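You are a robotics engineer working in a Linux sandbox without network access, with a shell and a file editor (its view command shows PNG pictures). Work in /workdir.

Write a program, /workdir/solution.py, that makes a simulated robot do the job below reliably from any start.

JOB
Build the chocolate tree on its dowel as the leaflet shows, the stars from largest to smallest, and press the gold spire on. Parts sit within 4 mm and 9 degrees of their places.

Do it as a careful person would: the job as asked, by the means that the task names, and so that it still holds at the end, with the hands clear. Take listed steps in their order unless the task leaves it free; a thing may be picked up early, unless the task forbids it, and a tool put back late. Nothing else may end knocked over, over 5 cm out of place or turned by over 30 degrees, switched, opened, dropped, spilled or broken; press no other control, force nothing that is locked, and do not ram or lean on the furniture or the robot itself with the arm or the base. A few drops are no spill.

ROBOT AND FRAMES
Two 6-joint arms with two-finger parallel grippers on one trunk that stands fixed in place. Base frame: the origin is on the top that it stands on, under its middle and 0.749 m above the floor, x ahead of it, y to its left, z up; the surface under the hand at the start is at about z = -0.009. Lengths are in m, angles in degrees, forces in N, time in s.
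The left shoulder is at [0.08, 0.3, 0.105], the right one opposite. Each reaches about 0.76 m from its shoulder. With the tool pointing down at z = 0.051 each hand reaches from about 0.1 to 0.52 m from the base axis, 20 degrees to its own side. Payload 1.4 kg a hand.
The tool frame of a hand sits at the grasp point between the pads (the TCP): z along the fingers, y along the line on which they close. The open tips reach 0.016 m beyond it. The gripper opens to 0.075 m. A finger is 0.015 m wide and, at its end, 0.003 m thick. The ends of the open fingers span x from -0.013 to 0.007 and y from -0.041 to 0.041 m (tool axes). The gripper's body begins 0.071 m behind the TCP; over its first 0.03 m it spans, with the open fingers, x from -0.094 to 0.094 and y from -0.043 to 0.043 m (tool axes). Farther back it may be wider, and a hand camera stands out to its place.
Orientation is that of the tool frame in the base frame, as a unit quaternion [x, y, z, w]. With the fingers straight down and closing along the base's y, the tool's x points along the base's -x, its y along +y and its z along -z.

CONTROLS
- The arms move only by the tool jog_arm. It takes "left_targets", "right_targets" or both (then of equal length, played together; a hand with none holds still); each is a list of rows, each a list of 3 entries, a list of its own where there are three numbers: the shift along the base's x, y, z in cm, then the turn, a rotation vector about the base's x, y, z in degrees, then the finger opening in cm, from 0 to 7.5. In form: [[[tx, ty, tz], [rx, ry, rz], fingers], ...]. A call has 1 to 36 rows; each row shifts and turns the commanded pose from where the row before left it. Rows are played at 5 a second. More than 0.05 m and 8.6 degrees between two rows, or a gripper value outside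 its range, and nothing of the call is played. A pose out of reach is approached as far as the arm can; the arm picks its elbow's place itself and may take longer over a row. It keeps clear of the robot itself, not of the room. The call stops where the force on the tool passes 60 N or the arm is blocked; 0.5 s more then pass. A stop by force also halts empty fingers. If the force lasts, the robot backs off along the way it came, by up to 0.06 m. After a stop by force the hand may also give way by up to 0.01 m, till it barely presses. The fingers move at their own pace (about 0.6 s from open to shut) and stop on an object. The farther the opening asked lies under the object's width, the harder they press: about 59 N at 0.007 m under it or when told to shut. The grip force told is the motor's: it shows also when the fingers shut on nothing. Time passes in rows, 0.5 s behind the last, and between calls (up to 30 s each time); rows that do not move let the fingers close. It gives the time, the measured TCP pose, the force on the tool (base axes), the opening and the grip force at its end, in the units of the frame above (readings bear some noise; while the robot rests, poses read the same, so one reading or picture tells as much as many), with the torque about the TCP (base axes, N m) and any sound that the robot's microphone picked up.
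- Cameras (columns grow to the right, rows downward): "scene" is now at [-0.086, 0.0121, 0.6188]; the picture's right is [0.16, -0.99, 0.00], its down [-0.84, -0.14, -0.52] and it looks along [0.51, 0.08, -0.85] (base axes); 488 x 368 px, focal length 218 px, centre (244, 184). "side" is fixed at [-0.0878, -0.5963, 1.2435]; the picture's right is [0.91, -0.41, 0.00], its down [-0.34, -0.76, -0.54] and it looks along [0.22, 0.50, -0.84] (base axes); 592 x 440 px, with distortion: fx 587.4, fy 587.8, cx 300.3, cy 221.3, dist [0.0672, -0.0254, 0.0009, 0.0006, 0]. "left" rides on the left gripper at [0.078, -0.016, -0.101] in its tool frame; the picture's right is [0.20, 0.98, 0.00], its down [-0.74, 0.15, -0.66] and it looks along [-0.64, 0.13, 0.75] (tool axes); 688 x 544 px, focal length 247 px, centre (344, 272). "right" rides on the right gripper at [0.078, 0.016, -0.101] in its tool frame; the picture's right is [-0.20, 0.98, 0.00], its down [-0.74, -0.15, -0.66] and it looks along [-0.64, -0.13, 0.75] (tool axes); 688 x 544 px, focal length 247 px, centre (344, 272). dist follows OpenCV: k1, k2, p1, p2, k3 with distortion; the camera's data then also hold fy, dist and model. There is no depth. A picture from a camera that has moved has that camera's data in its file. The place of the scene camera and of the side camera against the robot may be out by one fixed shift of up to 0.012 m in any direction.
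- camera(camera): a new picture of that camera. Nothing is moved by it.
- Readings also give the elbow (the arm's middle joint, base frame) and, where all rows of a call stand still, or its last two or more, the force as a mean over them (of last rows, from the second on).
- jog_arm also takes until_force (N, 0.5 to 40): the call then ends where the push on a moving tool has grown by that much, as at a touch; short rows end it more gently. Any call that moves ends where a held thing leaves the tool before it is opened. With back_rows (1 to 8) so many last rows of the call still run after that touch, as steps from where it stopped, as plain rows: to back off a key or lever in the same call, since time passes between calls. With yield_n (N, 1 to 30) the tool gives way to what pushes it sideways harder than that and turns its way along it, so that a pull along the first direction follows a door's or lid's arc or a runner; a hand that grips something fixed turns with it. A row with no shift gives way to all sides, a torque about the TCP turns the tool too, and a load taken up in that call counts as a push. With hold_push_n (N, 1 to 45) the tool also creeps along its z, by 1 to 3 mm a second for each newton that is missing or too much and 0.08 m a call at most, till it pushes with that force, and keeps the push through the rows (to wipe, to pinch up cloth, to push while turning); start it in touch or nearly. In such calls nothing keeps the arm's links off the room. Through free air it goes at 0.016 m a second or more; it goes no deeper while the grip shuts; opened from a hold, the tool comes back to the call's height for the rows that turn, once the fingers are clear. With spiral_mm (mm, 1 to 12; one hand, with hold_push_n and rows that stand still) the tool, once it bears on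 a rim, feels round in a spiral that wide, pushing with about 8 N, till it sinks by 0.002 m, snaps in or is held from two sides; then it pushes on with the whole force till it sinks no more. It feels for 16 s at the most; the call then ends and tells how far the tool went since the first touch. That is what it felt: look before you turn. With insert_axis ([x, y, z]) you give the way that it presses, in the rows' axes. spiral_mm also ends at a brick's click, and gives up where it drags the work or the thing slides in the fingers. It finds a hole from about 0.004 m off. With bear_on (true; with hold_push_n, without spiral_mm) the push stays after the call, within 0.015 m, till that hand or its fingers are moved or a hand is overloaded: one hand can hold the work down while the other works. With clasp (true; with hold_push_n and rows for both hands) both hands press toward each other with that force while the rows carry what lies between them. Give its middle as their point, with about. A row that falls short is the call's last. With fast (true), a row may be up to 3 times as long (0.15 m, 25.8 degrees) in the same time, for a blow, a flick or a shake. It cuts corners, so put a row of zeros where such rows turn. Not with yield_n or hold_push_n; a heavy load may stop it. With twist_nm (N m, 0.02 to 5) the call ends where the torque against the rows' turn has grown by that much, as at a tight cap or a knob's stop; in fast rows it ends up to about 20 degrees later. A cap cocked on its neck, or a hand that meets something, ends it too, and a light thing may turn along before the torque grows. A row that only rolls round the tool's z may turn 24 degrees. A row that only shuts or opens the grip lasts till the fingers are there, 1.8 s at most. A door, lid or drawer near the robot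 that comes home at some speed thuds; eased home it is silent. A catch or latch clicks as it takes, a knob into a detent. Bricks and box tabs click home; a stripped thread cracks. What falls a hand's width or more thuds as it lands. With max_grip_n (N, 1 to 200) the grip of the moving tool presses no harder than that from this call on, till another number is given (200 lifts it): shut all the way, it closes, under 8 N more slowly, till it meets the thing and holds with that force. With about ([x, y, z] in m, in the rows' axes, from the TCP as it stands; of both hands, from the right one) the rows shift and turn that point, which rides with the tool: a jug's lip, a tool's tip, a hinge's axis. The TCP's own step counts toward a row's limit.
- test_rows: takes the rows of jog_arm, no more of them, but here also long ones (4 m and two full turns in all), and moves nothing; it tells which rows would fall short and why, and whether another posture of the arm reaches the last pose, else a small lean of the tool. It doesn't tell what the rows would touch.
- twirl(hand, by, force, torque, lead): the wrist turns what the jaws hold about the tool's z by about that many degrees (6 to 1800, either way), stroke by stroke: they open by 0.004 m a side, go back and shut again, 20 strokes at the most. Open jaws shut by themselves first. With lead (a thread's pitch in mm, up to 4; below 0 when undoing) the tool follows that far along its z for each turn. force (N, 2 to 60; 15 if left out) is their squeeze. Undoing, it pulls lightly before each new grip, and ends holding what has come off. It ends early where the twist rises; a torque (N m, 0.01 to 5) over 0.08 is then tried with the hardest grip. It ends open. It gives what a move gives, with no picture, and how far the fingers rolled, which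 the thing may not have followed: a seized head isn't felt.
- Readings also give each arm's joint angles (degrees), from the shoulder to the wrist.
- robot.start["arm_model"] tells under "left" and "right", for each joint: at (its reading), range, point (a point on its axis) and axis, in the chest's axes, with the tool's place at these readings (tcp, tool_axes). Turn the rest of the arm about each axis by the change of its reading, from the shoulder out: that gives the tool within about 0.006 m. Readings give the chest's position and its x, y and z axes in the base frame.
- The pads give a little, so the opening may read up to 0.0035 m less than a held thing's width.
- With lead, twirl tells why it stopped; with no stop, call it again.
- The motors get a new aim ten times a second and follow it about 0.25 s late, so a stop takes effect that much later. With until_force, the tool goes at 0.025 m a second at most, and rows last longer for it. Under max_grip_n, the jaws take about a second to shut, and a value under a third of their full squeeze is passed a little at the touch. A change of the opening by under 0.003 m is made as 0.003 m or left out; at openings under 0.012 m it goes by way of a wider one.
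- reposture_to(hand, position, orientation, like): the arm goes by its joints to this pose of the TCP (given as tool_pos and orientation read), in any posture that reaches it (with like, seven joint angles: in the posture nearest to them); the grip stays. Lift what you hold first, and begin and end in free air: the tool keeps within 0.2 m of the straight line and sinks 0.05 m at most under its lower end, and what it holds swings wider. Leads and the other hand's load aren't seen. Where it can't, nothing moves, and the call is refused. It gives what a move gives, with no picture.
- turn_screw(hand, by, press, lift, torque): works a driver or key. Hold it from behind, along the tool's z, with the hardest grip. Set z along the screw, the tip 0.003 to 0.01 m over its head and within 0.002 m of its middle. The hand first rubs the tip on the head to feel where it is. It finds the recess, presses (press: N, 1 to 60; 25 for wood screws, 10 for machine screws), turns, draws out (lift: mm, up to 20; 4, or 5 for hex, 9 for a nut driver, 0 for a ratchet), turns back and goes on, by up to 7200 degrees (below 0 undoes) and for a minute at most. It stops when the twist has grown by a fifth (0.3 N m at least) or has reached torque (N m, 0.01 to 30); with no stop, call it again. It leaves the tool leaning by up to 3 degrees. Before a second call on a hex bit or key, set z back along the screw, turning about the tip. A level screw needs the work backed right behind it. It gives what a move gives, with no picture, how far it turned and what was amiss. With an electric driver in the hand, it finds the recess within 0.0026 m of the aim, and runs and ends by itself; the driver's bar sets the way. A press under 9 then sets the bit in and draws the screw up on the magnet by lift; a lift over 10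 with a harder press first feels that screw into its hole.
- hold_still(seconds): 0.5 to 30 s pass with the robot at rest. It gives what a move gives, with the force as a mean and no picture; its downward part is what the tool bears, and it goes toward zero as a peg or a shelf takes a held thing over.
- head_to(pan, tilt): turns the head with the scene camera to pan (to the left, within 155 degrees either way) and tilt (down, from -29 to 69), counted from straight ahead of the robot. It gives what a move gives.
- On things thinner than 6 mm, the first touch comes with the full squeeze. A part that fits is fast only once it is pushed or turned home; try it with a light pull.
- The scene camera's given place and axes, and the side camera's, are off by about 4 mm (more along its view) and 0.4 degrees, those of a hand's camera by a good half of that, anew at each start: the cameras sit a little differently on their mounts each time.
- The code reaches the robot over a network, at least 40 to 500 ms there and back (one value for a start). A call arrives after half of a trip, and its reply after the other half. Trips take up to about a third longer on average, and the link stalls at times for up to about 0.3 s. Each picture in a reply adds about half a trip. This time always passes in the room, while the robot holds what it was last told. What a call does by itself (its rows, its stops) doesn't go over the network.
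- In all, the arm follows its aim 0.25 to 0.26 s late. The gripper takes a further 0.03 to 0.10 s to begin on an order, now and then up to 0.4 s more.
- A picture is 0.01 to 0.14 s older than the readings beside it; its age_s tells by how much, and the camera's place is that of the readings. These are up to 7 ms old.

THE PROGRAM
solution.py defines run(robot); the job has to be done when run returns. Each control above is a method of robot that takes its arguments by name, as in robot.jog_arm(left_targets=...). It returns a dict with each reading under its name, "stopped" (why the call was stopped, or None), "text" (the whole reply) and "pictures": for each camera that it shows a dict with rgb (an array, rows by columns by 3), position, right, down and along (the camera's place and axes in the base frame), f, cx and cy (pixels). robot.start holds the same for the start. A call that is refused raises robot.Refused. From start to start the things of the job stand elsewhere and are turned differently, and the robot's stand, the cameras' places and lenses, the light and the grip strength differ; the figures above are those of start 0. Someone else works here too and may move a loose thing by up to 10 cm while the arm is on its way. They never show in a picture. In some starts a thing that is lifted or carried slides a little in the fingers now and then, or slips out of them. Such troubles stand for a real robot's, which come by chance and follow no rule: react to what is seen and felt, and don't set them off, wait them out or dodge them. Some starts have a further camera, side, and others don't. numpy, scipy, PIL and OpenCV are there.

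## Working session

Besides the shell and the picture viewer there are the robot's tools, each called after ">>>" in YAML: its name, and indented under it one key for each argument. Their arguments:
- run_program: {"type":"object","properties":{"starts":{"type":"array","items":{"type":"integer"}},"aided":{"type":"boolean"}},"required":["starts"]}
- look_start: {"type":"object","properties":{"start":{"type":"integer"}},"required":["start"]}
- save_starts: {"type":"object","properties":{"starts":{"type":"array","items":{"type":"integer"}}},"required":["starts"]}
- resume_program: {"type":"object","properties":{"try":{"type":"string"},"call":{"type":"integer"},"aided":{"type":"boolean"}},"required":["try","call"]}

Start 0 reads:
clock: 0.0
left_tool_pos: [0.3971, 0.2973, 0.1336]
left_orientation: [-0.002, 1.0, -0.003, -0.001]
left_contact_force: [-0.3, -0.2, -0.4]
left_moment: [-0.02, -0.01, 0.01]
left_finger_gap: 0.075
left_gripper_force: 0.0
left_joint angles: [0.3, 24.9, 0.0, 72.2, 83.0, 89.7, 0.5]
left_elbow: [0.1908, 0.2992, 0.3449]
right_tool_pos: [0.3973, -0.2978, 0.1323]
right_orientation: [0.002, 1.0, 0.002, -0.001]
right_contact_force: [-0.6, -0.3, 0.4]
right_moment: [0.04, -0.05, -0.02]
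right_finger_gap: 0.075
right_gripper_force: 0.0
right_joint angles: [0.2, 24.9, 0.0, 72.6, 82.7, 89.8, 0.4]
right_elbow: [0.191, -0.2991, 0.345]
chest position: [0.0, -0.0002, 0.1051]
chest axes: [[1.0, 0.0, 0.0], [0.0, 1.0, 0.0], [0.0, 0.0, 1.0]]
head pan, tilt: [9.3, 58.7]
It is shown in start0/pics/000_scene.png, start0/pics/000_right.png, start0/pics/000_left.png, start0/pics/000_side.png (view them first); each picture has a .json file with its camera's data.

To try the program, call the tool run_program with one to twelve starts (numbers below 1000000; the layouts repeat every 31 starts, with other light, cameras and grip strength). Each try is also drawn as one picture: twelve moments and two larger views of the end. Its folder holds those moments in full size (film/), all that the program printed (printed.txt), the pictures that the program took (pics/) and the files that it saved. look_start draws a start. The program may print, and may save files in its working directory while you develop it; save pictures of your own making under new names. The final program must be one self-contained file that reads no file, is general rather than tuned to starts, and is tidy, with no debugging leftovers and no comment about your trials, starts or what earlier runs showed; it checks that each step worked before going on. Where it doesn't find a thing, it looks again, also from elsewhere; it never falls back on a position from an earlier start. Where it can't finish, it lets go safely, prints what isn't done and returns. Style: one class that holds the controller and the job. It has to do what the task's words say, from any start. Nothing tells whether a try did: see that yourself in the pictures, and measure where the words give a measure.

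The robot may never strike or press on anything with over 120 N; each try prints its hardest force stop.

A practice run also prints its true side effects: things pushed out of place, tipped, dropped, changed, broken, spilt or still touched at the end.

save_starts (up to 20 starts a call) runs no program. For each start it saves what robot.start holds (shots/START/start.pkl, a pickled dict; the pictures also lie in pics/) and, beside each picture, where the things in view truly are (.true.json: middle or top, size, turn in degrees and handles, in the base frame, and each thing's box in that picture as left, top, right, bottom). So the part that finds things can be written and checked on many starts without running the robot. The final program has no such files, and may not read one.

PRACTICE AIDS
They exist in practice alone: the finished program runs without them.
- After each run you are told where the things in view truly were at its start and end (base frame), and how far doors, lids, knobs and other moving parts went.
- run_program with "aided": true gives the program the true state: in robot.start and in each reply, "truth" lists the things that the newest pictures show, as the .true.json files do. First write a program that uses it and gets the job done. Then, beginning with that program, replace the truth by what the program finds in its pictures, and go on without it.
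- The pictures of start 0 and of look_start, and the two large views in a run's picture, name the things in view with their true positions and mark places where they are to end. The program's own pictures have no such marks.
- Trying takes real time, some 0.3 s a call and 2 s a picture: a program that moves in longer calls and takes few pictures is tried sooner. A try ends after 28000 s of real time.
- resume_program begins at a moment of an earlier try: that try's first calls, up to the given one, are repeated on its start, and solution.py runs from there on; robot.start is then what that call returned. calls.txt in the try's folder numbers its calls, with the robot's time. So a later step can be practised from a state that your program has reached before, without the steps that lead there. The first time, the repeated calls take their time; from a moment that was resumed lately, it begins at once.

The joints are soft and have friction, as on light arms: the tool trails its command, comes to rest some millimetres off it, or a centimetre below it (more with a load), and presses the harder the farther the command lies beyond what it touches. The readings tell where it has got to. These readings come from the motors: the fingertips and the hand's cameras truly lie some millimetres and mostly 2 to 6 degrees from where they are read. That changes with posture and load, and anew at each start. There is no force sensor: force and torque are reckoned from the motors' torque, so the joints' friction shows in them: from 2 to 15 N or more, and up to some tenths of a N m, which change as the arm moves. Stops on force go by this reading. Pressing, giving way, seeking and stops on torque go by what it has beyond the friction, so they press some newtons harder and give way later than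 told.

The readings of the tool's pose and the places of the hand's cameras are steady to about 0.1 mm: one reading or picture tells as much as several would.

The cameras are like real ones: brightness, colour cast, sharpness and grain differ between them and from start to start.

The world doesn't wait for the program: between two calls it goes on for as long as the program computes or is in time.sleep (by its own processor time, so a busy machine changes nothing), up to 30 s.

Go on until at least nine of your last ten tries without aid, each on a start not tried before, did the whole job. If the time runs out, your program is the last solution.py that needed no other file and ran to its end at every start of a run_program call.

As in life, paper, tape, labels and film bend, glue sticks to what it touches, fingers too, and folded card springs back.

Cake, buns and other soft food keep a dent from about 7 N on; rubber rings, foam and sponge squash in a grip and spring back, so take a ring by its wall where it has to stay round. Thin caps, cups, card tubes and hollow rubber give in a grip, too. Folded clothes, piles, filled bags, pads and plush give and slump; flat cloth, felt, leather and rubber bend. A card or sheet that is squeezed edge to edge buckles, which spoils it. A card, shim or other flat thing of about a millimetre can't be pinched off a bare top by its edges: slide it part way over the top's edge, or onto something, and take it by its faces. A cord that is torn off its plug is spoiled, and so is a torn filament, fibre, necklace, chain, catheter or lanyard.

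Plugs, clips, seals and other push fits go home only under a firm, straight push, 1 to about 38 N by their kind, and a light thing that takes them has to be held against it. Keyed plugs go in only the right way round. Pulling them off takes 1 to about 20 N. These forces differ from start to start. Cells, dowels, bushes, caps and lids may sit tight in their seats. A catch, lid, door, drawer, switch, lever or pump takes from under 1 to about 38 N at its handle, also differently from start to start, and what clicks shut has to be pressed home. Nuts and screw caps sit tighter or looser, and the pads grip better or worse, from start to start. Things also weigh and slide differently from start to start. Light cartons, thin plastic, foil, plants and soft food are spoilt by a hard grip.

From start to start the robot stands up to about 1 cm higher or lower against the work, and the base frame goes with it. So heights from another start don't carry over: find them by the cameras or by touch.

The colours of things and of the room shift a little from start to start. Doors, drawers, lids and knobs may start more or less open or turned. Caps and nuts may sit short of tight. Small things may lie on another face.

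```bash
cd /workdir; ls -laR . | head -60; nproc; free -g; python3 -V
```

```text
.:
total 16
drwxr-xr-x  4 agent agent 4096 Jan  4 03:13 .
drwxr-xr-x 22 root  root  4096 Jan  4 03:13 ..
drwxr-xr-x  2 agent agent 4096 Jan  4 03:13 pics
drwxr-xr-x  3 agent agent 4096 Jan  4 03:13 start0

./pics:
total 8
drwxr-xr-x 2 agent agent 4096 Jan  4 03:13 .
drwxr-xr-x 4 agent agent 4096 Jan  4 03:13 ..

./start0:
total 12
drwxr-xr-x 3 agent agent 4096 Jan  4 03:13 .
drwxr-xr-x 4 agent agent 4096 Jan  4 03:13 ..
drwxr-xr-x 2 agent agent 4096 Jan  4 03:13 pics

./start0/pics:
total 1660
drwxr-xr-x 2 agent agent   4096 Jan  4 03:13 .
drwxr-xr-x 3 agent agent   4096 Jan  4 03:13 ..
-rw-r--r-- 1 agent agent    199 Jan  1  1970 000_left.json
-rw-r--r-- 1 agent agent 474855 Jan  1  1970 000_left.png
-rw-r--r-- 1 agent agent    199 Jan  1  1970 000_right.json
-rw-r--r-- 1 agent agent 468325 Jan  1  1970 000_right.png
-rw-r--r-- 1 agent agent    197 Jan  1  1970 000_scene.json
-rw-r--r-- 1 agent agent 306146 Jan  1  1970 000_scene.png
-rw-r--r-- 1 agent agent    276 Jan  1  1970 000_side.json
-rw-r--r-- 1 agent agent 420321 Jan  1  1970 000_side.png
2
               total        used        free      shared  buff/cache   available
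Mem:               3           0           3           0           0           3
Swap:              0           0           0
Python 3.13.15
```

View /workdir/start0/pics/000_scene.png

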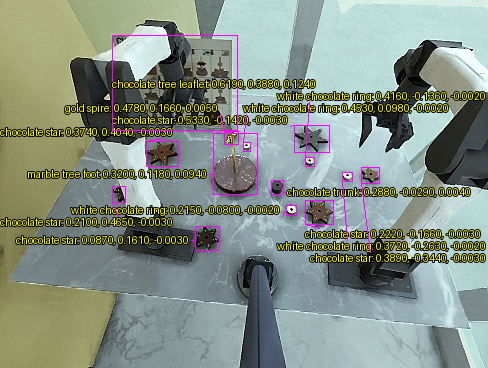

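View /workdir/start0/pics/000_right.png

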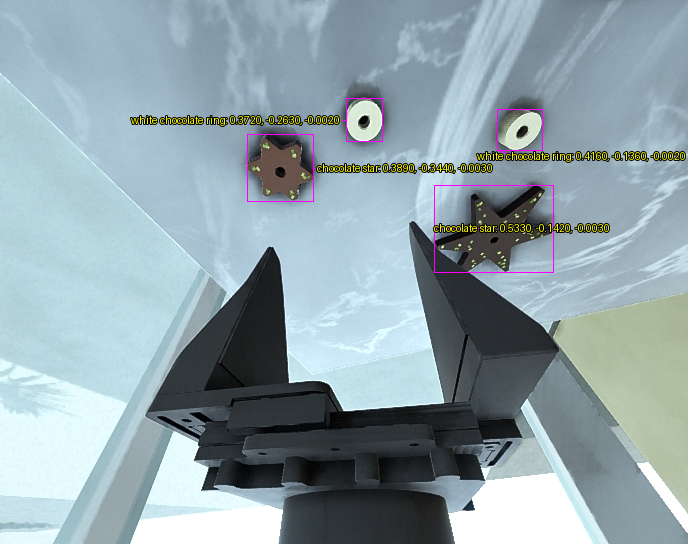

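View /workdir/start0/pics/000_left.png

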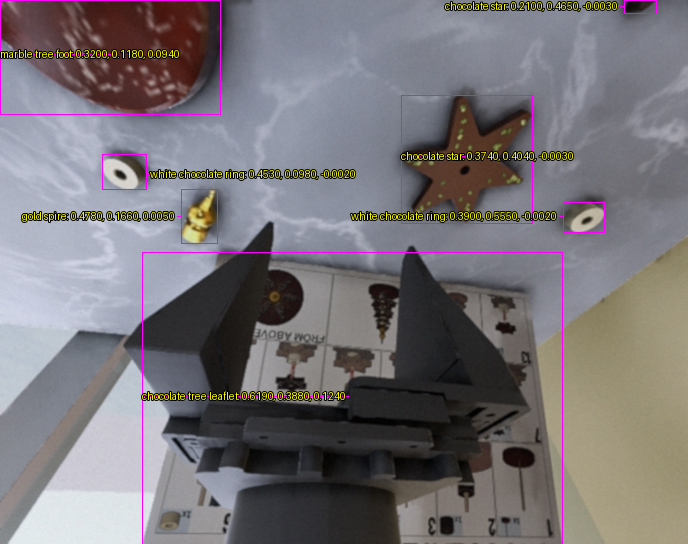

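View /workdir/start0/pics/000_side.png

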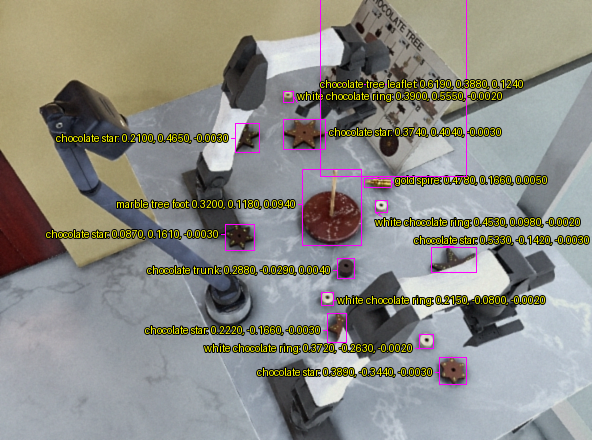

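>>> save_starts:
  starts: [0,1,2,3,4,5,6,7,8,9,10,11,12,13,14,15,16,17,18,19]

```text
shots/0: start.pkl, pics/000_scene.true.json, pics/000_right.true.json, pics/000_left.true.json, pics/000_side.true.json
shots/1: start.pkl, pics/000_scene.true.json, pics/000_right.true.json, pics/000_left.true.json, pics/000_side.true.json
shots/2: start.pkl, pics/000_scene.true.json, pics/000_right.true.json, pics/000_left.true.json, pics/000_side.true.json
shots/3: start.pkl, pics/000_scene.true.json, pics/000_right.true.json, pics/000_left.true.json, pics/000_side.true.json
shots/4: start.pkl, pics/000_scene.true.json, pics/000_right.true.json, pics/000_left.true.json, pics/000_side.true.json
shots/5: start.pkl, pics/000_scene.true.json, pics/000_right.true.json, pics/000_left.true.json, pics/000_side.true.json
shots/6: start.pkl, pics/000_scene.true.json, pics/000_right.true.json, pics/000_left.true.json, pics/000_side.true.json
shots/7: start.pkl, pics/000_scene.true.json, pics/000_right.true.json, pics/000_left.true.json, pics/000_side.true.json
shots/8: start.pkl, pics/000_scene.true.json, pics/000_right.true.json, pics/000_left.true.json, pics/000_side.true.json
shots/9: start.pkl, pics/000_scene.true.json, pics/000_right.true.json, pics/000_left.true.json, pics/000_side.true.json
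shots/10: start.pkl, pics/000_scene.true.json, pics/000_right.true.json, pics/000_left.true.json, pics/000_side.true.json
shots/11: start.pkl, pics/000_scene.true.json, pics/000_right.true.json, pics/000_left.true.json, pics/000_side.true.json
shots/12: start.pkl, pics/000_scene.true.json, pics/000_right.true.json, pics/000_left.true.json, pics/000_side.true.json
shots/13: start.pkl, pics/000_scene.true.json, pics/000_right.true.json, pics/000_left.true.json, pics/000_side.true.json
shots/14: start.pkl, pics/000_scene.true.json, pics/000_right.true.json, pics/000_left.true.json, pics/000_side.true.json
shots/15: start.pkl, pics/000_scene.true.json, pics/000_right.true.json, pics/000_left.true.json, pics/000_side.true.json
shots/16: start.pkl, pics/000_scene.true.json, pics/000_right.true.json, pics/000_left.true.json, pics/000_side.true.json
shots/17: start.pkl, pics/000_scene.true.json, pics/000_right.true.json, pics/000_left.true.json, pics/000_side.true.json
shots/18: start.pkl, pics/000_scene.true.json, pics/000_right.true.json, pics/000_left.true.json, pics/000_side.true.json
shots/19: start.pkl, pics/000_scene.true.json, pics/000_right.true.json, pics/000_left.true.json, pics/000_side.true.json
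```

```bash
cd /workdir; cat start0/pics/*.json; ls -R shots | head -40; pip list 2>/dev/null
```

```text
{"position": [0.3189, 0.2801, 0.2338], "right": [-0.2059, 0.9786, -0.0051], "down": [0.7397, 0.1591, 0.6538], "along": [0.6406, 0.1308, -0.7567], "f": 247.4, "cx": 344.0, "cy": 272.0, "age_s": 0.029}{"position": [0.3186, -0.283, 0.2334], "right": [0.2063, 0.9785, 0.0021], "down": [0.7398, -0.1574, 0.6542], "along": [0.6404, -0.1334, -0.7563], "f": 247.4, "cx": 344.0, "cy": 272.0, "age_s": 0.033}{"position": [-0.086, 0.0121, 0.6188], "right": [0.161, -0.9869, 0.0], "down": [-0.8435, -0.1376, -0.5191], "along": [0.5124, 0.0836, -0.8547], "f": 218.0, "cx": 244.0, "cy": 184.0, "age_s": 0.021}{"position": [-0.0878, -0.5963, 1.2435], "right": [0.9115, -0.4113, 0.0], "down": [-0.345, -0.7645, -0.5446], "along": [0.224, 0.4964, -0.8387], "f": 587.4, "cx": 300.3, "cy": 221.3, "fy": 587.8, "dist": [0.0672, -0.0254, 0.0009, 0.0006, 0], "model": "radial", "age_s": 0.112}shots:
0
1
10
11
12
13
14
15
16
17
18
19
2
3
4
5
6
7
8
9

shots/0:
pics
start.pkl

shots/0/pics:
000_left.json
000_left.png
000_left.true.json
000_right.json
000_right.png
000_right.true.json
000_scene.json
000_scene.png
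000_scene.true.json
000_side.json
000_side.png
000_side.true.json
```

>>> save_starts:
  starts: [20,21,22,23,24,25,26,27,28,29,30]

```text
shots/20: start.pkl, pics/000_scene.true.json, pics/000_right.true.json, pics/000_left.true.json, pics/000_side.true.json
shots/21: start.pkl, pics/000_scene.true.json, pics/000_right.true.json, pics/000_left.true.json, pics/000_side.true.json
shots/22: start.pkl, pics/000_scene.true.json, pics/000_right.true.json, pics/000_left.true.json, pics/000_side.true.json
shots/23: start.pkl, pics/000_scene.true.json, pics/000_right.true.json, pics/000_left.true.json, pics/000_side.true.json
shots/24: start.pkl, pics/000_scene.true.json, pics/000_right.true.json, pics/000_left.true.json, pics/000_side.true.json
shots/25: start.pkl, pics/000_scene.true.json, pics/000_right.true.json, pics/000_left.true.json, pics/000_side.true.json
shots/26: start.pkl, pics/000_scene.true.json, pics/000_right.true.json, pics/000_left.true.json, pics/000_side.true.json
shots/27: start.pkl, pics/000_scene.true.json, pics/000_right.true.json, pics/000_left.true.json, pics/000_side.true.json
shots/28: start.pkl, pics/000_scene.true.json, pics/000_right.true.json, pics/000_left.true.json, pics/000_side.true.json
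shots/29: start.pkl, pics/000_scene.true.json, pics/000_right.true.json, pics/000_left.true.json, pics/000_side.true.json
shots/30: start.pkl, pics/000_scene.true.json, pics/000_right.true.json, pics/000_left.true.json, pics/000_side.true.json
```

```bash
cd /workdir; cat shots/0/pics/000_scene.true.json; echo; python3 -c "
import pickle
d=pickle.load(open('shots/0/start.pkl','rb'))
for k,v in d.items():
    if k=='pictures':
        for c,p in v.items(): print(c,{a:(b if a!='rgb' else b.shape) for a,b in p.items()})
    else: print(k,':',v)
"; python3 -c "
import cv2,scipy,numpy,PIL;print(cv2.__version__,scipy.__version__,numpy.__version__,PIL.__version__)
import importlib
for m in ['matplotlib','sklearn','torch','numba','skimage']:
    try: importlib.import_module(m);print(m,'ok')
    except Exception as e: print(m,'no')
"; which gcc g++ cc
```

```text
{"time_s": 0.0, "things": [{"name": "marble tree foot", "centre": [0.32, 0.118, 0.094], "size": [0.15, 0.15, 0.206], "yaw": -64.0, "tilt": 0, "foot_top_z": [-0.009, 0.198], "box": [213, 133, 257, 194]}, {"name": "chocolate trunk", "centre": [0.288, -0.029, 0.004], "size": [0.038, 0.038, 0.026], "yaw": -113.0, "tilt": 0, "foot_top_z": [-0.009, 0.017], "box": [271, 180, 283, 194]}, {"name": "chocolate star", "centre": [0.533, -0.142, -0.003], "size": [0.132, 0.117, 0.012], "yaw": -158.0, "tilt": 0, "foot_top_z": [-0.009, 0.003], "box": [294, 125, 329, 152]}, {"name": "white chocolate ring", "centre": [0.215, -0.08, -0.002], "size": [0.028, 0.028, 0.014], "yaw": 97.0, "tilt": 0, "foot_top_z": [-0.009, 0.005], "box": [286, 205, 296, 215]}, {"name": "chocolate star", "centre": [0.374, 0.404, -0.003], "size": [0.116, 0.103, 0.012], "yaw": -86.0, "tilt": 0, "foot_top_z": [-0.009, 0.003], "box": [146, 141, 178, 166]}, {"name":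 "white chocolate ring", "centre": [0.453, 0.098, -0.002], "size": [0.028, 0.028, 0.014], "yaw": 10.0, "tilt": 0, "foot_top_z": [-0.009, 0.005], "box": [243, 142, 250, 151]}, {"name": "chocolate star", "centre": [0.21, 0.465, -0.003], "size": [0.1, 0.089, 0.012], "yaw": 109.0, "tilt": 0, "foot_top_z": [-0.009, 0.003], "box": [112, 186, 125, 202]}, {"name": "white chocolate ring", "centre": [0.416, -0.136, -0.002], "size": [0.028, 0.028, 0.014], "yaw": 171.0, "tilt": 0, "foot_top_z": [-0.009, 0.005], "box": [305, 157, 314, 166]}, {"name": "chocolate star", "centre": [0.222, -0.166, -0.003], "size": [0.086, 0.077, 0.012], "yaw": 36.0, "tilt": 0, "foot_top_z": [-0.009, 0.003], "box": [305, 200, 333, 224]}, {"name": "white chocolate ring", "centre": [0.372, -0.263, -0.002], "size": [0.028, 0.028, 0.014], "yaw": 44.0, "tilt": 0, "foot_top_z": [-0.009, 0.005], "box": [342, 172, 352, 181]}, {"name": "chocolate star", "centre": [0.087, 0.161, -0.003], "size": [0.072, 0.065, 0.012], "yaw": -155.0, "tilt": 0, "foot_top_z": [-0.009, 0.003], "box": [195, 226, 219, 250]}, {"name": "white chocolate ring", "centre": [0.39, 0.555, -0.002], "size": [0.028, 0.028, 0.014], "yaw": -32.0, "tilt": 0, "foot_top_z": [-0.009, 0.005]}, {"name": "chocolate star", "centre": [0.389, -0.344, -0.003], "size": [0.058, 0.052, 0.012], "yaw": -57.0, "tilt": 0, "foot_top_z": [-0.009, 0.003], "box": [361, 167, 379, 183]}, {"name": "gold spire", "centre": [0.478, 0.166, 0.005], "size": [0.027, 0.027, 0.068], "yaw": -25.0, "tilt": 88, "foot_top_z": [-0.01, 0.019], "box": [224, 131, 238, 144]}, {"name": "chocolate tree leaflet", "centre": [0.619, 0.388, 0.124], "size": [0.42, 0.193, 0.265], "yaw": -86.0, "tilt": 0, "foot_top_z": [-0.009, 0.257], "box": [112, 35, 237, 130]}]}
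stopped : None
text : clock: 0.0
left_tool_pos: [0.3971, 0.2973, 0.1336]
left_orientation: [-0.002, 1.0, -0.003, -0.001]
left_contact_force: [-0.3, -0.2, -0.4]
left_moment: [-0.02, -0.01, 0.01]
left_finger_gap: 0.075
left_gripper_force: 0.0
left_joint angles: [0.3, 24.9, 0.0, 72.2, 83.0, 89.7, 0.5]
left_elbow: [0.1908, 0.2992, 0.3449]
right_tool_pos: [0.3973, -0.2978, 0.1323]
right_orientation: [0.002, 1.0, 0.002, -0.001]
right_contact_force: [-0.6, -0.3, 0.4]
right_moment: [0.04, -0.05, -0.02]
right_finger_gap: 0.075
right_gripper_force: 0.0
right_joint angles: [0.2, 24.9, 0.0, 72.6, 82.7, 89.8, 0.4]
right_elbow: [0.191, -0.2991, 0.345]
chest position: [0.0, -0.0002, 0.1051]
chest axes: [[1.0, 0.0, 0.0], [0.0, 1.0, 0.0], [0.0, 0.0, 1.0]]
head pan, tilt: [9.3, 58.7]
clock : 0.0
left_tool_pos : [0.3971, 0.2973, 0.1336]
left_orientation : [-0.002, 1.0, -0.003, -0.001]
left_contact_force : [-0.3, -0.2, -0.4]
left_moment : [-0.02, -0.01, 0.01]
left_finger_gap : 0.075
left_gripper_force : 0.0
left_joint angles : [0.3, 24.9, 0.0, 72.2, 83.0, 89.7, 0.5]
left_elbow : [0.1908, 0.2992, 0.3449]
right_tool_pos : [0.3973, -0.2978, 0.1323]
right_orientation : [0.002, 1.0, 0.002, -0.001]
right_contact_force : [-0.6, -0.3, 0.4]
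right_moment : [0.04, -0.05, -0.02]
right_finger_gap : 0.075
right_gripper_force : 0.0
right_joint angles : [0.2, 24.9, 0.0, 72.6, 82.7, 89.8, 0.4]
right_elbow : [0.191, -0.2991, 0.345]
chest position : [0.0, -0.0002, 0.1051]
chest axes : [[1.0, 0.0, 0.0], [0.0, 1.0, 0.0], [0.0, 0.0, 1.0]]
head pan, tilt : [9.3, 58.7]
scene {'position': array([-0.086 ,  0.0121,  0.6188]), 'right': array([ 0.161 , -0.9869,  0.    ]), 'down': array([-0.8435, -0.1376, -0.5191]), 'along': array([ 0.5124,  0.0836, -0.8547]), 'f': 218.0, 'cx': 244.0, 'cy': 184.0, 'age_s': 0.021, 'rgb': (368, 488, 3)}
right {'position': array([ 0.3186, -0.283 ,  0.2334]), 'right': array([0.2063, 0.9785, 0.0021]), 'down': array([ 0.7398, -0.1574,  0.6542]), 'along': array([ 0.6404, -0.1334, -0.7563]), 'f': 247.4, 'cx': 344.0, 'cy': 272.0, 'age_s': 0.033, 'rgb': (544, 688, 3)}
left {'position': array([0.3189, 0.2801, 0.2338]), 'right': array([-0.2059,  0.9786, -0.0051]), 'down': array([0.7397, 0.1591, 0.6538]), 'along': array([ 0.6406,  0.1308, -0.7567]), 'f': 247.4, 'cx': 344.0, 'cy': 272.0, 'age_s': 0.029, 'rgb': (544, 688, 3)}
side {'position': array([-0.0878, -0.5963,  1.2435]), 'right': array([ 0.9115, -0.4113,  0.    ]), 'down': array([-0.345 , -0.7645, -0.5446]), 'along': array([ 0.224 ,  0.4964, -0.8387]), 'f': 587.4, 'cx': 300.3, 'cy': 221.3, 'fy': 587.8, 'dist': array([ 0.0672, -0.0254,  0.0009,  0.0006,  0.    ]), 'model': 'radial', 'age_s': 0.112, 'rgb': (440, 592, 3)}
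arm_model : {'left': {'at': [0.28, 24.87, 0.0, 72.2, 83.04, 89.74, 0.5], 'range': [[-148.0, 173.0], [-88.0, 118.0], [0.0, 0.0], [2.0, 175.0], [-88.0, 88.0], [2.0, 178.0], [-118.0, 118.0]], 'point': [[0.06, 0.3, -0.0409], [0.08, 0.2999, 0.0], [0.08, 0.2999, 0.0], [0.191, 0.2993, 0.2396], [0.4415, 0.2981, 0.269], [0.4809, 0.2979, 0.1949], [0.4413, 0.298, 0.1597]], 'axis': [[0.0, 0.0, -1.0], [0.0049, 1.0, 0.0], [0.0, 0.0, 0.0], [0.0049, 1.0, 0.0], [0.0049, 1.0, 0.0], [1.0, -0.0049, -0.0019], [0.0019, 0.0045, 1.0]], 'slides': [False, False, False, False, False, False, False], 'tcp': [0.3971, 0.2972, 0.0287], 'tool_axes': [[-1.0, -0.0039, 0.002], [-0.0039, 1.0, -0.0045], [-0.0019, -0.0045, -1.0]]}, 'right': {'at': [0.22, 24.88, 0.0, 72.56, 82.69, 89.75, 0.38], 'range': [[-148.0, 173.0], [-88.0, 118.0], [0.0, 0.0], [2.0, 175.0], [-88.0, 88.0], [2.0, 178.0], [-118.0, 118.0]], 'point': [[0.06, -0.3, -0.0409], [0.08, -0.2999, 0.0], [0.08, -0.2999, 0.0], [0.1911, -0.2995, 0.2395], [0.4418, -0.2985, 0.2673], [0.4811, -0.2984, 0.1932], [0.4416, -0.2984, 0.158]], 'axis': [[0.0, 0.0, 1.0], [-0.0039, 1.0, 0.0], [0.0, 0.0, 0.0], [-0.0039, 1.0, 0.0], [-0.0039, 1.0, 0.0], [-1.0, -0.0039, 0.0022], [-0.0023, 0.0043, -1.0]], 'slides': [False, False, False, False, False, False, False], 'tcp': [0.3973, -0.2977, 0.0271], 'tool_axes': [[-1.0, 0.0028, 0.0023], [0.0028, 1.0, 0.0043], [-0.0023, 0.0043, -1.0]]}}
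4.12.0 1.16.1 2.3.5 12.3.0
matplotlib no
sklearn no
torch no
numba no
skimage nowhich: no gcc in (/usr/local/sbin:/usr/local/bin:/usr/sbin:/usr/bin:/sbin:/bin)
which: no g++ in (/usr/local/sbin:/usr/local/bin:/usr/sbin:/usr/bin:/sbin:/bin)
which: no cc in (/usr/local/sbin:/usr/local/bin:/usr/sbin:/usr/bin:/sbin:/bin)
```

```bash
cd /workdir; mkdir -p dev v; cat > dev/lay.py <<'E'
import json,glob,pickle,numpy as np
for s in range(31):
    T={}
    for f in glob.glob(f'shots/{s}/pics/*.true.json'):
        for t in json.load(open(f))['things']:
            T[(t['name'],tuple(t['centre']))]=t
    d=pickle.load(open(f'shots/{s}/start.pkl','rb'))
    print('START',s,list(d['pictures']),d['head pan, tilt'],d['left_tool_pos'],d['right_tool_pos'])
    for t in sorted(T.values(),key=lambda t:(t['name'],-t['size'][0])):
        print('   ',t['name'][-14:].ljust(14),t['centre'],t['size'],t['yaw'],t['tilt'],t['foot_top_z'])
E
python3 dev/lay.py > dev/lay.txt; head -80 dev/lay.txt; grep START dev/lay.txt; grep foot dev/lay.txt; grep spire dev/lay.txt; grep leaflet dev/lay.txt
```

```text
START 0 ['scene', 'right', 'left', 'side'] [9.3, 58.7] [0.3971, 0.2973, 0.1336] [0.3973, -0.2978, 0.1323]
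    chocolate star [0.533, -0.142, -0.003] [0.132, 0.117, 0.012] -158.0 0 [-0.009, 0.003]
    chocolate star [0.374, 0.404, -0.003] [0.116, 0.103, 0.012] -86.0 0 [-0.009, 0.003]
    chocolate star [0.21, 0.465, -0.003] [0.1, 0.089, 0.012] 109.0 0 [-0.009, 0.003]
    chocolate star [0.222, -0.166, -0.003] [0.086, 0.077, 0.012] 36.0 0 [-0.009, 0.003]
    chocolate star [0.087, 0.161, -0.003] [0.072, 0.065, 0.012] -155.0 0 [-0.009, 0.003]
    chocolate star [0.389, -0.344, -0.003] [0.058, 0.052, 0.012] -57.0 0 [-0.009, 0.003]
    e tree leaflet [0.619, 0.388, 0.124] [0.42, 0.193, 0.265] -86.0 0 [-0.009, 0.257]
    hocolate trunk [0.288, -0.029, 0.004] [0.038, 0.038, 0.026] -113.0 0 [-0.009, 0.017]
    gold spire     [0.478, 0.166, 0.005] [0.027, 0.027, 0.068] -25.0 88 [-0.01, 0.019]
    rble tree foot [0.32, 0.118, 0.094] [0.15, 0.15, 0.206] -64.0 0 [-0.009, 0.198]
    chocolate ring [0.215, -0.08, -0.002] [0.028, 0.028, 0.014] 97.0 0 [-0.009, 0.005]
    chocolate ring [0.453, 0.098, -0.002] [0.028, 0.028, 0.014] 10.0 0 [-0.009, 0.005]
    chocolate ring [0.416, -0.136, -0.002] [0.028, 0.028, 0.014] 171.0 0 [-0.009, 0.005]
    chocolate ring [0.372, -0.263, -0.002] [0.028, 0.028, 0.014] 44.0 0 [-0.009, 0.005]
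    chocolate ring [0.39, 0.555, -0.002] [0.028, 0.028, 0.014] -32.0 0 [-0.009, 0.005]
START 1 ['scene', 'right', 'left', 'side'] [1.8, 61.5] [0.398, 0.2977, 0.1293] [0.3996, -0.2977, 0.1308]
    chocolate star [0.184, -0.213, -0.002] [0.132, 0.117, 0.012] -170.0 0 [-0.008, 0.004]
    chocolate star [0.445, 0.235, -0.002] [0.116, 0.103, 0.012] -143.0 0 [-0.008, 0.004]
    chocolate star [0.548, 0.442, -0.002] [0.1, 0.089, 0.012] -107.0 0 [-0.008, 0.004]
    chocolate star [0.235, 0.227, -0.002] [0.086, 0.077, 0.012] -160.0 0 [-0.008, 0.004]
    chocolate star [0.661, 0.231, -0.002] [0.072, 0.065, 0.012] 167.0 0 [-0.008, 0.004]
    chocolate star [0.038, 0.102, -0.002] [0.058, 0.052, 0.012] -180.0 0 [-0.008, 0.004]
    e tree leaflet [0.76, 0.088, 0.125] [0.42, 0.193, 0.265] -134.0 0 [-0.008, 0.258]
    hocolate trunk [0.342, 0.177, 0.005] [0.038, 0.038, 0.026] 67.0 0 [-0.008, 0.018]
    gold spire     [0.09, -0.055, 0.006] [0.027, 0.027, 0.068] 70.0 88 [-0.009, 0.021]
    rble tree foot [0.288, -0.028, 0.095] [0.15, 0.15, 0.206] 142.0 0 [-0.008, 0.199]
    chocolate ring [0.357, 0.417, -0.001] [0.028, 0.028, 0.014] -143.0 0 [-0.008, 0.006]
    chocolate ring [0.469, 0.002, -0.001] [0.028, 0.028, 0.014] 42.0 0 [-0.008, 0.006]
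    chocolate ring [0.417, 0.064, -0.001] [0.028, 0.028, 0.014] -44.0 0 [-0.008, 0.006]
    chocolate ring [0.477, -0.174, -0.001] [0.028, 0.028, 0.014] -168.0 0 [-0.008, 0.006]
    chocolate ring [0.612, 0.138, -0.001] [0.028, 0.028, 0.014] 148.0 0 [-0.008, 0.006]
START 2 ['scene', 'right', 'left', 'side'] [20.6, 47.5] [0.3991, 0.2972, 0.1243] [0.3972, -0.2972, 0.1323]
    chocolate star [0.553, -0.166, 0.001] [0.132, 0.117, 0.012] 32.0 0 [-0.005, 0.007]
    chocolate star [0.395, 0.363, 0.001] [0.116, 0.103, 0.012] 116.0 0 [-0.005, 0.007]
    chocolate star [0.181, 0.477, 0.001] [0.1, 0.089, 0.012] 144.0 0 [-0.005, 0.007]
    chocolate star [0.386, -0.001, 0.001] [0.086, 0.077, 0.012] -86.0 0 [-0.005, 0.007]
    chocolate star [0.445, 0.539, 0.001] [0.072, 0.065, 0.012] -170.0 0 [-0.005, 0.007]
    chocolate star [0.284, -0.276, 0.001] [0.058, 0.052, 0.012] 164.0 0 [-0.005, 0.007]
    e tree leaflet [0.626, 0.412, 0.127] [0.42, 0.193, 0.265] -88.0 0 [-0.005, 0.26]
    hocolate trunk [0.532, 0.109, 0.008] [0.038, 0.038, 0.026] 160.0 0 [-0.005, 0.021]
    gold spire     [0.468, 0.103, 0.008] [0.027, 0.027, 0.068] -83.0 88 [-0.007, 0.023]
    rble tree foot [0.343, 0.17, 0.098] [0.15, 0.15, 0.206] -82.0 0 [-0.005, 0.201]
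    chocolate ring [0.166, 0.076, 0.002] [0.028, 0.028, 0.014] -118.0 0 [-0.005, 0.009]
    chocolate ring [0.615, 0.032, 0.002] [0.028, 0.028, 0.014] -136.0 0 [-0.005, 0.009]
    chocolate ring [0.378, -0.114, 0.002] [0.028, 0.028, 0.014] 166.0 0 [-0.005, 0.009]
    chocolate ring [0.28, 0.034, 0.002] [0.028, 0.028, 0.014] -115.0 0 [-0.005, 0.009]
    chocolate ring [0.202, 0.197, 0.002] [0.028, 0.028, 0.014] -179.0 0 [-0.005, 0.009]
START 3 ['scene', 'right', 'left', 'side'] [-14.5, 54.0] [0.3991, 0.2974, 0.1174] [0.3976, -0.2978, 0.1309]
    chocolate star [0.473, -0.478, -0.003] [0.132, 0.117, 0.012] -101.0 0 [-0.009, 0.003]
    chocolate star [0.254, 0.077, -0.003] [0.116, 0.103, 0.012] 91.0 0 [-0.009, 0.003]
    chocolate star [0.378, 0.094, -0.003] [0.1, 0.089, 0.012] 2.0 0 [-0.009, 0.003]
    chocolate star [0.231, -0.388, -0.003] [0.086, 0.077, 0.012] -122.0 0 [-0.009, 0.003]
    chocolate star [0.405, 0.284, -0.003] [0.072, 0.065, 0.012] 92.0 0 [-0.009, 0.003]
    chocolate star [0.447, -0.293, -0.003] [0.058, 0.052, 0.012] -63.0 0 [-0.009, 0.003]
    e tree leaflet [0.664, 0.119, 0.124] [0.42, 0.193, 0.265] -92.0 0 [-0.009, 0.257]
    hocolate trunk [0.121, -0.177, 0.004] [0.038, 0.038, 0.026] 58.0 0 [-0.009, 0.017]
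    gold spire     [0.234, -0.087, 0.005] [0.027, 0.027, 0.068] -127.0 88 [-0.01, 0.02]
    rble tree foot [0.339, -0.125, 0.095] [0.15, 0.15, 0.206] -92.0 0 [-0.009, 0.198]
    chocolate ring [0.218, 0.24, -0.002] [0.028, 0.028, 0.014] 20.0 0 [-0.009, 0.005]
    chocolate ring [0.488, -0.138, -0.002] [0.028, 0.028, 0.014] 82.0 0 [-0.009, 0.005]
    chocolate ring [0.351, -0.335, -0.002] [0.028, 0.028, 0.014] 93.0 0 [-0.009, 0.005]
    chocolate ring [0.239, -0.239, -0.002] [0.028, 0.028, 0.014] -73.0 0 [-0.009, 0.005]
    chocolate ring [0.591, -0.202, -0.002] [0.028, 0.028, 0.014] 39.0 0 [-0.009, 0.005]
START 4 ['scene', 'right', 'left', 'side'] [-8.5, 59.4] [0.3992, 0.2974, 0.1208] [0.3989, -0.2971, 0.1308]
    chocolate star [0.271, -0.459, 0.002] [0.132, 0.117, 0.012] 85.0 0 [-0.004, 0.008]
    chocolate star [0.216, 0.125, 0.002] [0.116, 0.103, 0.012] -11.0 0 [-0.004, 0.008]
    chocolate star [0.296, 0.314, 0.002] [0.1, 0.089, 0.012] 85.0 0 [-0.004, 0.008]
    chocolate star [0.437, -0.26, 0.002] [0.086, 0.077, 0.012] -32.0 0 [-0.004, 0.008]
    chocolate star [0.403, 0.201, 0.002] [0.072, 0.065, 0.012] -50.0 0 [-0.004, 0.008]
    chocolate star [0.051, -0.162, 0.002] [0.058, 0.052, 0.012] 38.0 0 [-0.004, 0.008]
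    e tree leaflet [0.597, 0.132, 0.129] [0.42, 0.193, 0.265] -96.0 0 [-0.004, 0.262]
    hocolate trunk [0.459, -0.16, 0.009] [0.038, 0.038, 0.026] 59.0 0 [-0.004, 0.022]
    gold spire     [0.159, -0.144, 0.01] [0.027, 0.027, 0.068] -177.0 88 [-0.005, 0.025]
    rble tree foot [0.315, -0.068, 0.099] [0.15, 0.15, 0.206] 97.0 0 [-0.004, 0.203]
    chocolate ring [0.255, -0.195, 0.003] [0.028, 0.028, 0.014] -89.0 0 [-0.004, 0.01]
    chocolate ring [0.19, 0.007, 0.003] [0.028, 0.028, 0.014] -112.0 0 [-0.004, 0.01]
    chocolate ring [0.126, -0.423, 0.003] [0.028, 0.028, 0.014] -148.0 0 [-0.004, 0.01]
    chocolate ring [0.313, -0.341, 0.003] [0.028, 0.028, 0.014] 72.0 0 [-0.004, 0.01]
    chocolate ring [0.394, 0.113, 0.003] [0.028, 0.028, 0.014] 24.0 0 [-0.004, 0.01]
START 0 ['scene', 'right', 'left', 'side'] [9.3, 58.7] [0.3971, 0.2973, 0.1336] [0.3973, -0.2978, 0.1323]
START 1 ['scene', 'right', 'left', 'side'] [1.8, 61.5] [0.398, 0.2977, 0.1293] [0.3996, -0.2977, 0.1308]
START 2 ['scene', 'right', 'left', 'side'] [20.6, 47.5] [0.3991, 0.2972, 0.1243] [0.3972, -0.2972, 0.1323]
START 3 ['scene', 'right', 'left', 'side'] [-14.5, 54.0] [0.3991, 0.2974, 0.1174] [0.3976, -0.2978, 0.1309]
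START 4 ['scene', 'right', 'left', 'side'] [-8.5, 59.4] [0.3992, 0.2974, 0.1208] [0.3989, -0.2971, 0.1308]
START 5 ['scene', 'right', 'left', 'side'] [-4.0, 57.3] [0.3998, 0.2975, 0.114] [0.3982, -0.2974, 0.1311]
START 6 ['scene', 'right', 'left', 'side'] [-1.7, 54.7] [0.3963, 0.2977, 0.1324] [0.3986, -0.2973, 0.1311]
START 7 ['scene', 'right', 'left', 'side'] [8.8, 55.5] [0.3996, 0.2971, 0.1107] [0.3978, -0.2973, 0.131]
START 8 ['scene', 'right', 'left', 'side'] [-5.6, 56.3] [0.3987, 0.2972, 0.1314] [0.3997, -0.2972, 0.1308]
START 9 ['scene', 'right', 'left', 'side'] [8.5, 60.6] [0.3974, 0.2974, 0.1322] [0.3976, -0.2974, 0.1312]
START 10 ['scene', 'right', 'left', 'side'] [-16.0, 61.1] [0.3993, 0.2975, 0.1177] [0.3978, -0.2972, 0.1312]
START 11 ['scene', 'right', 'left', 'side'] [-9.1, 52.7] [0.4, 0.297, 0.1159] [0.3979, -0.2978, 0.1312]
START 12 ['scene', 'right', 'left', 'side'] [12.7, 58.7] [0.3993, 0.2977, 0.1133] [0.3989, -0.2971, 0.131]
START 13 ['scene', 'right', 'left', 'side'] [0.4, 51.7] [0.3991, 0.2973, 0.127] [0.3997, -0.2975, 0.1308]
START 14 ['scene', 'right', 'left', 'side'] [2.4, 56.7] [0.3976, 0.297, 0.1319] [0.3976, -0.2976, 0.1311]
START 15 ['scene', 'right', 'left', 'side'] [1.7, 61.9] [0.3983, 0.2972, 0.1336] [0.3994, -0.2973, 0.1309]
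START 16 ['scene', 'right', 'left', 'side'] [14.8, 54.1] [0.3986, 0.2976, 0.1316] [0.399, -0.2978, 0.131]
START 17 ['scene', 'right', 'left', 'side'] [-12.8, 56.5] [0.3984, 0.2968, 0.132] [0.3993, -0.2979, 0.131]
START 18 ['scene', 'right', 'left', 'side'] [17.9, 52.6] [0.3987, 0.297, 0.1322] [0.3987, -0.2975, 0.1311]
START 19 ['scene', 'right', 'left', 'side'] [1.4, 47.1] [0.3982, 0.297, 0.1319] [0.3988, -0.2973, 0.1309]
START 20 ['scene', 'right', 'left', 'side'] [-0.9, 56.8] [0.3984, 0.297, 0.133] [0.3979, -0.2976, 0.1313]
START 21 ['scene', 'right', 'left', 'side'] [-1.9, 57.7] [0.3988, 0.297, 0.1194] [0.397, -0.2971, 0.1313]
START 22 ['scene', 'right', 'left', 'side'] [0.5, 55.3] [0.3982, 0.297, 0.1314] [0.3988, -0.2972, 0.1307]
START 23 ['scene', 'right', 'left', 'side'] [12.7, 62.0] [0.3991, 0.2974, 0.1103] [0.3986, -0.2975, 0.1309]
START 24 ['scene', 'right', 'left', 'side'] [9.5, 54.9] [0.3989, 0.2972, 0.1318] [0.399, -0.2971, 0.1311]
START 25 ['scene', 'right', 'left', 'side'] [-12.0, 54.3] [0.3987, 0.2971, 0.1295] [0.3983, -0.2976, 0.1309]
START 26 ['scene', 'right', 'left', 'side'] [6.5, 55.3] [0.3984, 0.2975, 0.1325] [0.3979, -0.2973, 0.1312]
START 27 ['scene', 'right', 'left', 'side'] [0.0, 54.2] [0.3981, 0.2975, 0.1321] [0.3988, -0.2976, 0.1313]
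START 28 ['scene', 'right', 'left', 'side'] [12.7, 59.7] [0.3987, 0.2974, 0.1332] [0.3978, -0.2976, 0.1343]
START 29 ['scene', 'right', 'left', 'side'] [0.9, 61.1] [0.3989, 0.297, 0.1261] [0.3983, -0.2979, 0.1311]
START 30 ['scene', 'right', 'left', 'side'] [-8.0, 49.7] [0.3985, 0.2977, 0.1335] [0.3981, -0.2976, 0.131]
    rble tree foot [0.32, 0.118, 0.094] [0.15, 0.15, 0.206] -64.0 0 [-0.009, 0.198]
    rble tree foot [0.288, -0.028, 0.095] [0.15, 0.15, 0.206] 142.0 0 [-0.008, 0.199]
    rble tree foot [0.343, 0.17, 0.098] [0.15, 0.15, 0.206] -82.0 0 [-0.005, 0.201]
    rble tree foot [0.339, -0.125, 0.095] [0.15, 0.15, 0.206] -92.0 0 [-0.009, 0.198]
    rble tree foot [0.315, -0.068, 0.099] [0.15, 0.15, 0.206] 97.0 0 [-0.004, 0.203]
    rble tree foot [0.289, -0.058, 0.095] [0.15, 0.15, 0.206] -90.0 0 [-0.008, 0.199]
    rble tree foot [0.363, -0.026, 0.103] [0.15, 0.15, 0.206] -80.0 0 [0.0, 0.206]
    rble tree foot [0.41, 0.102, 0.097] [0.15, 0.15, 0.206] -166.0 0 [-0.006, 0.2]
    rble tree foot [0.493, -0.149, 0.102] [0.15, 0.15, 0.206] -22.0 0 [-0.001, 0.205]
    rble tree foot [0.299, 0.092, 0.098] [0.15, 0.15, 0.206] -179.0 0 [-0.006, 0.201]
    rble tree foot [0.331, -0.218, 0.094] [0.15, 0.15, 0.206] -97.0 0 [-0.009, 0.198]
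    rble tree foot [0.196, -0.053, 0.097] [0.15, 0.15, 0.206] -94.0 0 [-0.007, 0.2]
    rble tree foot [0.179, 0.026, 0.094] [0.15, 0.15, 0.206] -60.0 0 [-0.01, 0.197]
    rble tree foot [0.241, -0.069, 0.097] [0.15, 0.15, 0.206] 78.0 0 [-0.006, 0.2]
    rble tree foot [0.351, 0.029, 0.098] [0.15, 0.15, 0.206] -93.0 0 [-0.005, 0.202]
    rble tree foot [0.15, 0.038, 0.1] [0.15, 0.15, 0.206] 77.0 0 [-0.003, 0.204]
    rble tree foot [0.346, 0.091, 0.1] [0.15, 0.15, 0.206] -81.0 0 [-0.003, 0.203]
    rble tree foot [0.371, -0.056, 0.095] [0.15, 0.15, 0.206] 14.0 0 [-0.008, 0.198]
    rble tree foot [0.351, 0.098, 0.099] [0.15, 0.15, 0.206] -97.0 0 [-0.005, 0.202]
    rble tree foot [0.368, -0.041, 0.103] [0.15, 0.15, 0.206] -96.0 0 [0.0, 0.206]
    rble tree foot [0.285, -0.012, 0.101] [0.15, 0.15, 0.206] -93.0 0 [-0.002, 0.204]
    rble tree foot [0.169, 0.067, 0.098] [0.15, 0.15, 0.206] -14.0 0 [-0.005, 0.201]
    rble tree foot [0.382, 0.022, 0.095] [0.15, 0.15, 0.206] -174.0 0 [-0.008, 0.198]
    rble tree foot [0.361, -0.008, 0.099] [0.15, 0.15, 0.206] -96.0 0 [-0.004, 0.202]
    rble tree foot [0.32, 0.053, 0.099] [0.15, 0.15, 0.206] -82.0 0 [-0.004, 0.202]
    rble tree foot [0.331, -0.082, 0.102] [0.15, 0.15, 0.206] 78.0 0 [-0.001, 0.205]
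    rble tree foot [0.194, -0.079, 0.095] [0.15, 0.15, 0.206] 92.0 0 [-0.008, 0.198]
    rble tree foot [0.292, -0.026, 0.101] [0.15, 0.15, 0.206] 78.0 0 [-0.002, 0.205]
    rble tree foot [0.286, 0.342, 0.094] [0.15, 0.15, 0.206] -6.0 0 [-0.01, 0.197]
    rble tree foot [0.377, 0.009, 0.097] [0.15, 0.15, 0.206] -104.0 0 [-0.006, 0.2]
    rble tree foot [0.369, -0.043, 0.095] [0.15, 0.15, 0.206] -86.0 0 [-0.008, 0.199]
    gold spire     [0.478, 0.166, 0.005] [0.027, 0.027, 0.068] -25.0 88 [-0.01, 0.019]
    gold spire     [0.09, -0.055, 0.006] [0.027, 0.027, 0.068] 70.0 88 [-0.009, 0.021]
    gold spire     [0.468, 0.103, 0.008] [0.027, 0.027, 0.068] -83.0 88 [-0.007, 0.023]
    gold spire     [0.234, -0.087, 0.005] [0.027, 0.027, 0.068] -127.0 88 [-0.01, 0.02]
    gold spire     [0.159, -0.144, 0.01] [0.027, 0.027, 0.068] -177.0 88 [-0.005, 0.025]
    gold spire     [0.154, -0.227, 0.006] [0.027, 0.027, 0.068] 40.0 88 [-0.009, 0.02]
    gold spire     [0.478, 0.026, 0.013] [0.027, 0.027, 0.068] -72.0 88 [-0.002, 0.028]
    gold spire     [0.508, -0.039, 0.008] [0.027, 0.027, 0.068] 69.0 88 [-0.007, 0.022]
    gold spire     [0.274, -0.295, 0.012] [0.027, 0.027, 0.068] 178.0 88 [-0.002, 0.027]
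    gold spire     [0.548, -0.022, 0.008] [0.027, 0.027, 0.068] -180.0 88 [-0.007, 0.023]
    gold spire     [0.564, -0.343, 0.005] [0.027, 0.027, 0.068] 105.0 88 [-0.01, 0.019]
    gold spire     [0.336, -0.118, 0.007] [0.027, 0.027, 0.068] 97.0 88 [-0.008, 0.022]
    gold spire     [0.515, 0.034, 0.004] [0.027, 0.027, 0.068] 118.0 88 [-0.011, 0.019]
    gold spire     [0.361, 0.113, 0.007] [0.027, 0.027, 0.068] -143.0 88 [-0.008, 0.022]
    gold spire     [0.194, -0.165, 0.009] [0.027, 0.027, 0.068] 4.0 88 [-0.006, 0.023]
    gold spire     [0.216, -0.347, 0.011] [0.027, 0.027, 0.068] -176.0 88 [-0.004, 0.025]
    gold spire     [0.409, -0.148, 0.01] [0.027, 0.027, 0.068] 120.0 88 [-0.005, 0.025]
    gold spire     [0.517, -0.484, 0.005] [0.027, 0.027, 0.068] -150.0 88 [-0.01, 0.02]
    gold spire     [0.587, 0.011, 0.009] [0.027, 0.027, 0.068] -139.0 88 [-0.006, 0.024]
    gold spire     [0.244, 0.017, 0.013] [0.027, 0.027, 0.068] -28.0 88 [-0.002, 0.028]
    gold spire     [0.433, -0.002, 0.011] [0.027, 0.027, 0.068] 65.0 88 [-0.004, 0.026]
    gold spire     [0.587, -0.008, 0.008] [0.027, 0.027, 0.068] -159.0 88 [-0.007, 0.023]
    gold spire     [0.159, 0.047, 0.006] [0.027, 0.027, 0.068] -143.0 88 [-0.009, 0.02]
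    gold spire     [0.348, 0.201, 0.009] [0.027, 0.027, 0.068] 4.0 88 [-0.005, 0.024]
    gold spire     [0.43, 0.275, 0.01] [0.027, 0.027, 0.068] -114.0 88 [-0.005, 0.024]
    gold spire     [0.244, -0.242, 0.012] [0.027, 0.027, 0.068] 159.0 88 [-0.003, 0.027]
    gold spire     [0.328, -0.291, 0.005] [0.027, 0.027, 0.068] -9.0 88 [-0.009, 0.02]
    gold spire     [0.447, -0.146, 0.012] [0.027, 0.027, 0.068] 28.0 88 [-0.003, 0.027]
    gold spire     [0.436, -0.052, 0.004] [0.027, 0.027, 0.068] 84.0 88 [-0.011, 0.019]
    gold spire     [0.532, -0.114, 0.008] [0.027, 0.027, 0.068] -45.0 88 [-0.007, 0.022]
    gold spire     [0.504, -0.104, 0.006] [0.027, 0.027, 0.068] 158.0 88 [-0.009, 0.02]
    e tree leaflet [0.619, 0.388, 0.124] [0.42, 0.193, 0.265] -86.0 0 [-0.009, 0.257]
    e tree leaflet [0.76, 0.088, 0.125] [0.42, 0.193, 0.265] -134.0 0 [-0.008, 0.258]
    e tree leaflet [0.626, 0.412, 0.127] [0.42, 0.193, 0.265] -88.0 0 [-0.005, 0.26]
    e tree leaflet [0.664, 0.119, 0.124] [0.42, 0.193, 0.265] -92.0 0 [-0.009, 0.257]
    e tree leaflet [0.597, 0.132, 0.129] [0.42, 0.193, 0.265] -96.0 0 [-0.004, 0.262]
    e tree leaflet [0.611, 0.209, 0.125] [0.42, 0.193, 0.265] -92.0 0 [-0.008, 0.258]
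    e tree leaflet [0.563, 0.322, 0.132] [0.42, 0.193, 0.265] -85.0 0 [0.0, 0.265]
    e tree leaflet [0.789, 0.092, 0.127] [0.42, 0.193, 0.265] -136.0 0 [-0.006, 0.259]
    e tree leaflet [0.645, 0.195, 0.132] [0.42, 0.193, 0.265] -93.0 0 [-0.001, 0.264]
    e tree leaflet [0.676, 0.233, 0.127] [0.42, 0.193, 0.265] -93.0 0 [-0.006, 0.26]
    e tree leaflet [0.678, 0.019, 0.124] [0.42, 0.193, 0.265] -96.0 0 [-0.009, 0.257]
    e tree leaflet [0.66, 0.16, 0.126] [0.42, 0.193, 0.265] -95.0 0 [-0.007, 0.259]
    e tree leaflet [0.617, 0.365, 0.123] [0.42, 0.193, 0.265] -85.0 0 [-0.01, 0.256]
    e tree leaflet [0.657, 0.238, 0.126] [0.42, 0.193, 0.265] -92.0 0 [-0.006, 0.259]
    e tree leaflet [0.611, 0.328, 0.128] [0.42, 0.193, 0.265] -87.0 0 [-0.005, 0.261]
    e tree leaflet [0.657, 0.232, 0.13] [0.42, 0.193, 0.265] -97.0 0 [-0.003, 0.263]
    e tree leaflet [0.653, 0.313, 0.129] [0.42, 0.193, 0.265] -93.0 0 [-0.003, 0.262]
    e tree leaflet [0.64, 0.242, 0.124] [0.42, 0.193, 0.265] -88.0 0 [-0.008, 0.257]
    e tree leaflet [0.686, 0.328, 0.128] [0.42, 0.193, 0.265] -91.0 0 [-0.005, 0.261]
    e tree leaflet [0.682, 0.185, 0.132] [0.42, 0.193, 0.265] -99.0 0 [0.0, 0.265]
    e tree leaflet [0.604, 0.242, 0.13] [0.42, 0.193, 0.265] -90.0 0 [-0.002, 0.263]
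    e tree leaflet [0.669, 0.258, 0.127] [0.42, 0.193, 0.265] -94.0 0 [-0.005, 0.26]
    e tree leaflet [0.611, 0.385, 0.125] [0.42, 0.193, 0.265] -86.0 0 [-0.008, 0.257]
    e tree leaflet [0.56, 0.356, 0.129] [0.42, 0.193, 0.265] -89.0 0 [-0.004, 0.261]
    e tree leaflet [0.63, 0.332, 0.129] [0.42, 0.193, 0.265] -88.0 0 [-0.004, 0.261]
    e tree leaflet [0.642, 0.089, 0.131] [0.42, 0.193, 0.265] -90.0 0 [-0.001, 0.264]
    e tree leaflet [0.671, 0.211, 0.125] [0.42, 0.193, 0.265] -88.0 0 [-0.008, 0.257]
    e tree leaflet [0.646, 0.182, 0.131] [0.42, 0.193, 0.265] -94.0 0 [-0.002, 0.264]
    e tree leaflet [0.768, 0.177, 0.123] [0.42, 0.193, 0.265] -131.0 0 [-0.01, 0.256]
    e tree leaflet [0.635, 0.326, 0.127] [0.42, 0.193, 0.265] -91.0 0 [-0.006, 0.259]
    e tree leaflet [0.658, 0.197, 0.125] [0.42, 0.193, 0.265] -90.0 0 [-0.008, 0.258]
```

```bash
cd /workdir; python3 -c "
import pickle,cv2,numpy as np
ims=[]
for s in range(12):
    d=pickle.load(open(f'shots/{s}/start.pkl','rb'))
    ims.append(d['pictures']['scene']['rgb'][:,:,::-1])
cv2.imwrite('v/scenes.png',np.vstack([np.hstack(ims[i*4:i*4+4]) for i in range(3)]))
"
```

```text
(no output)
```

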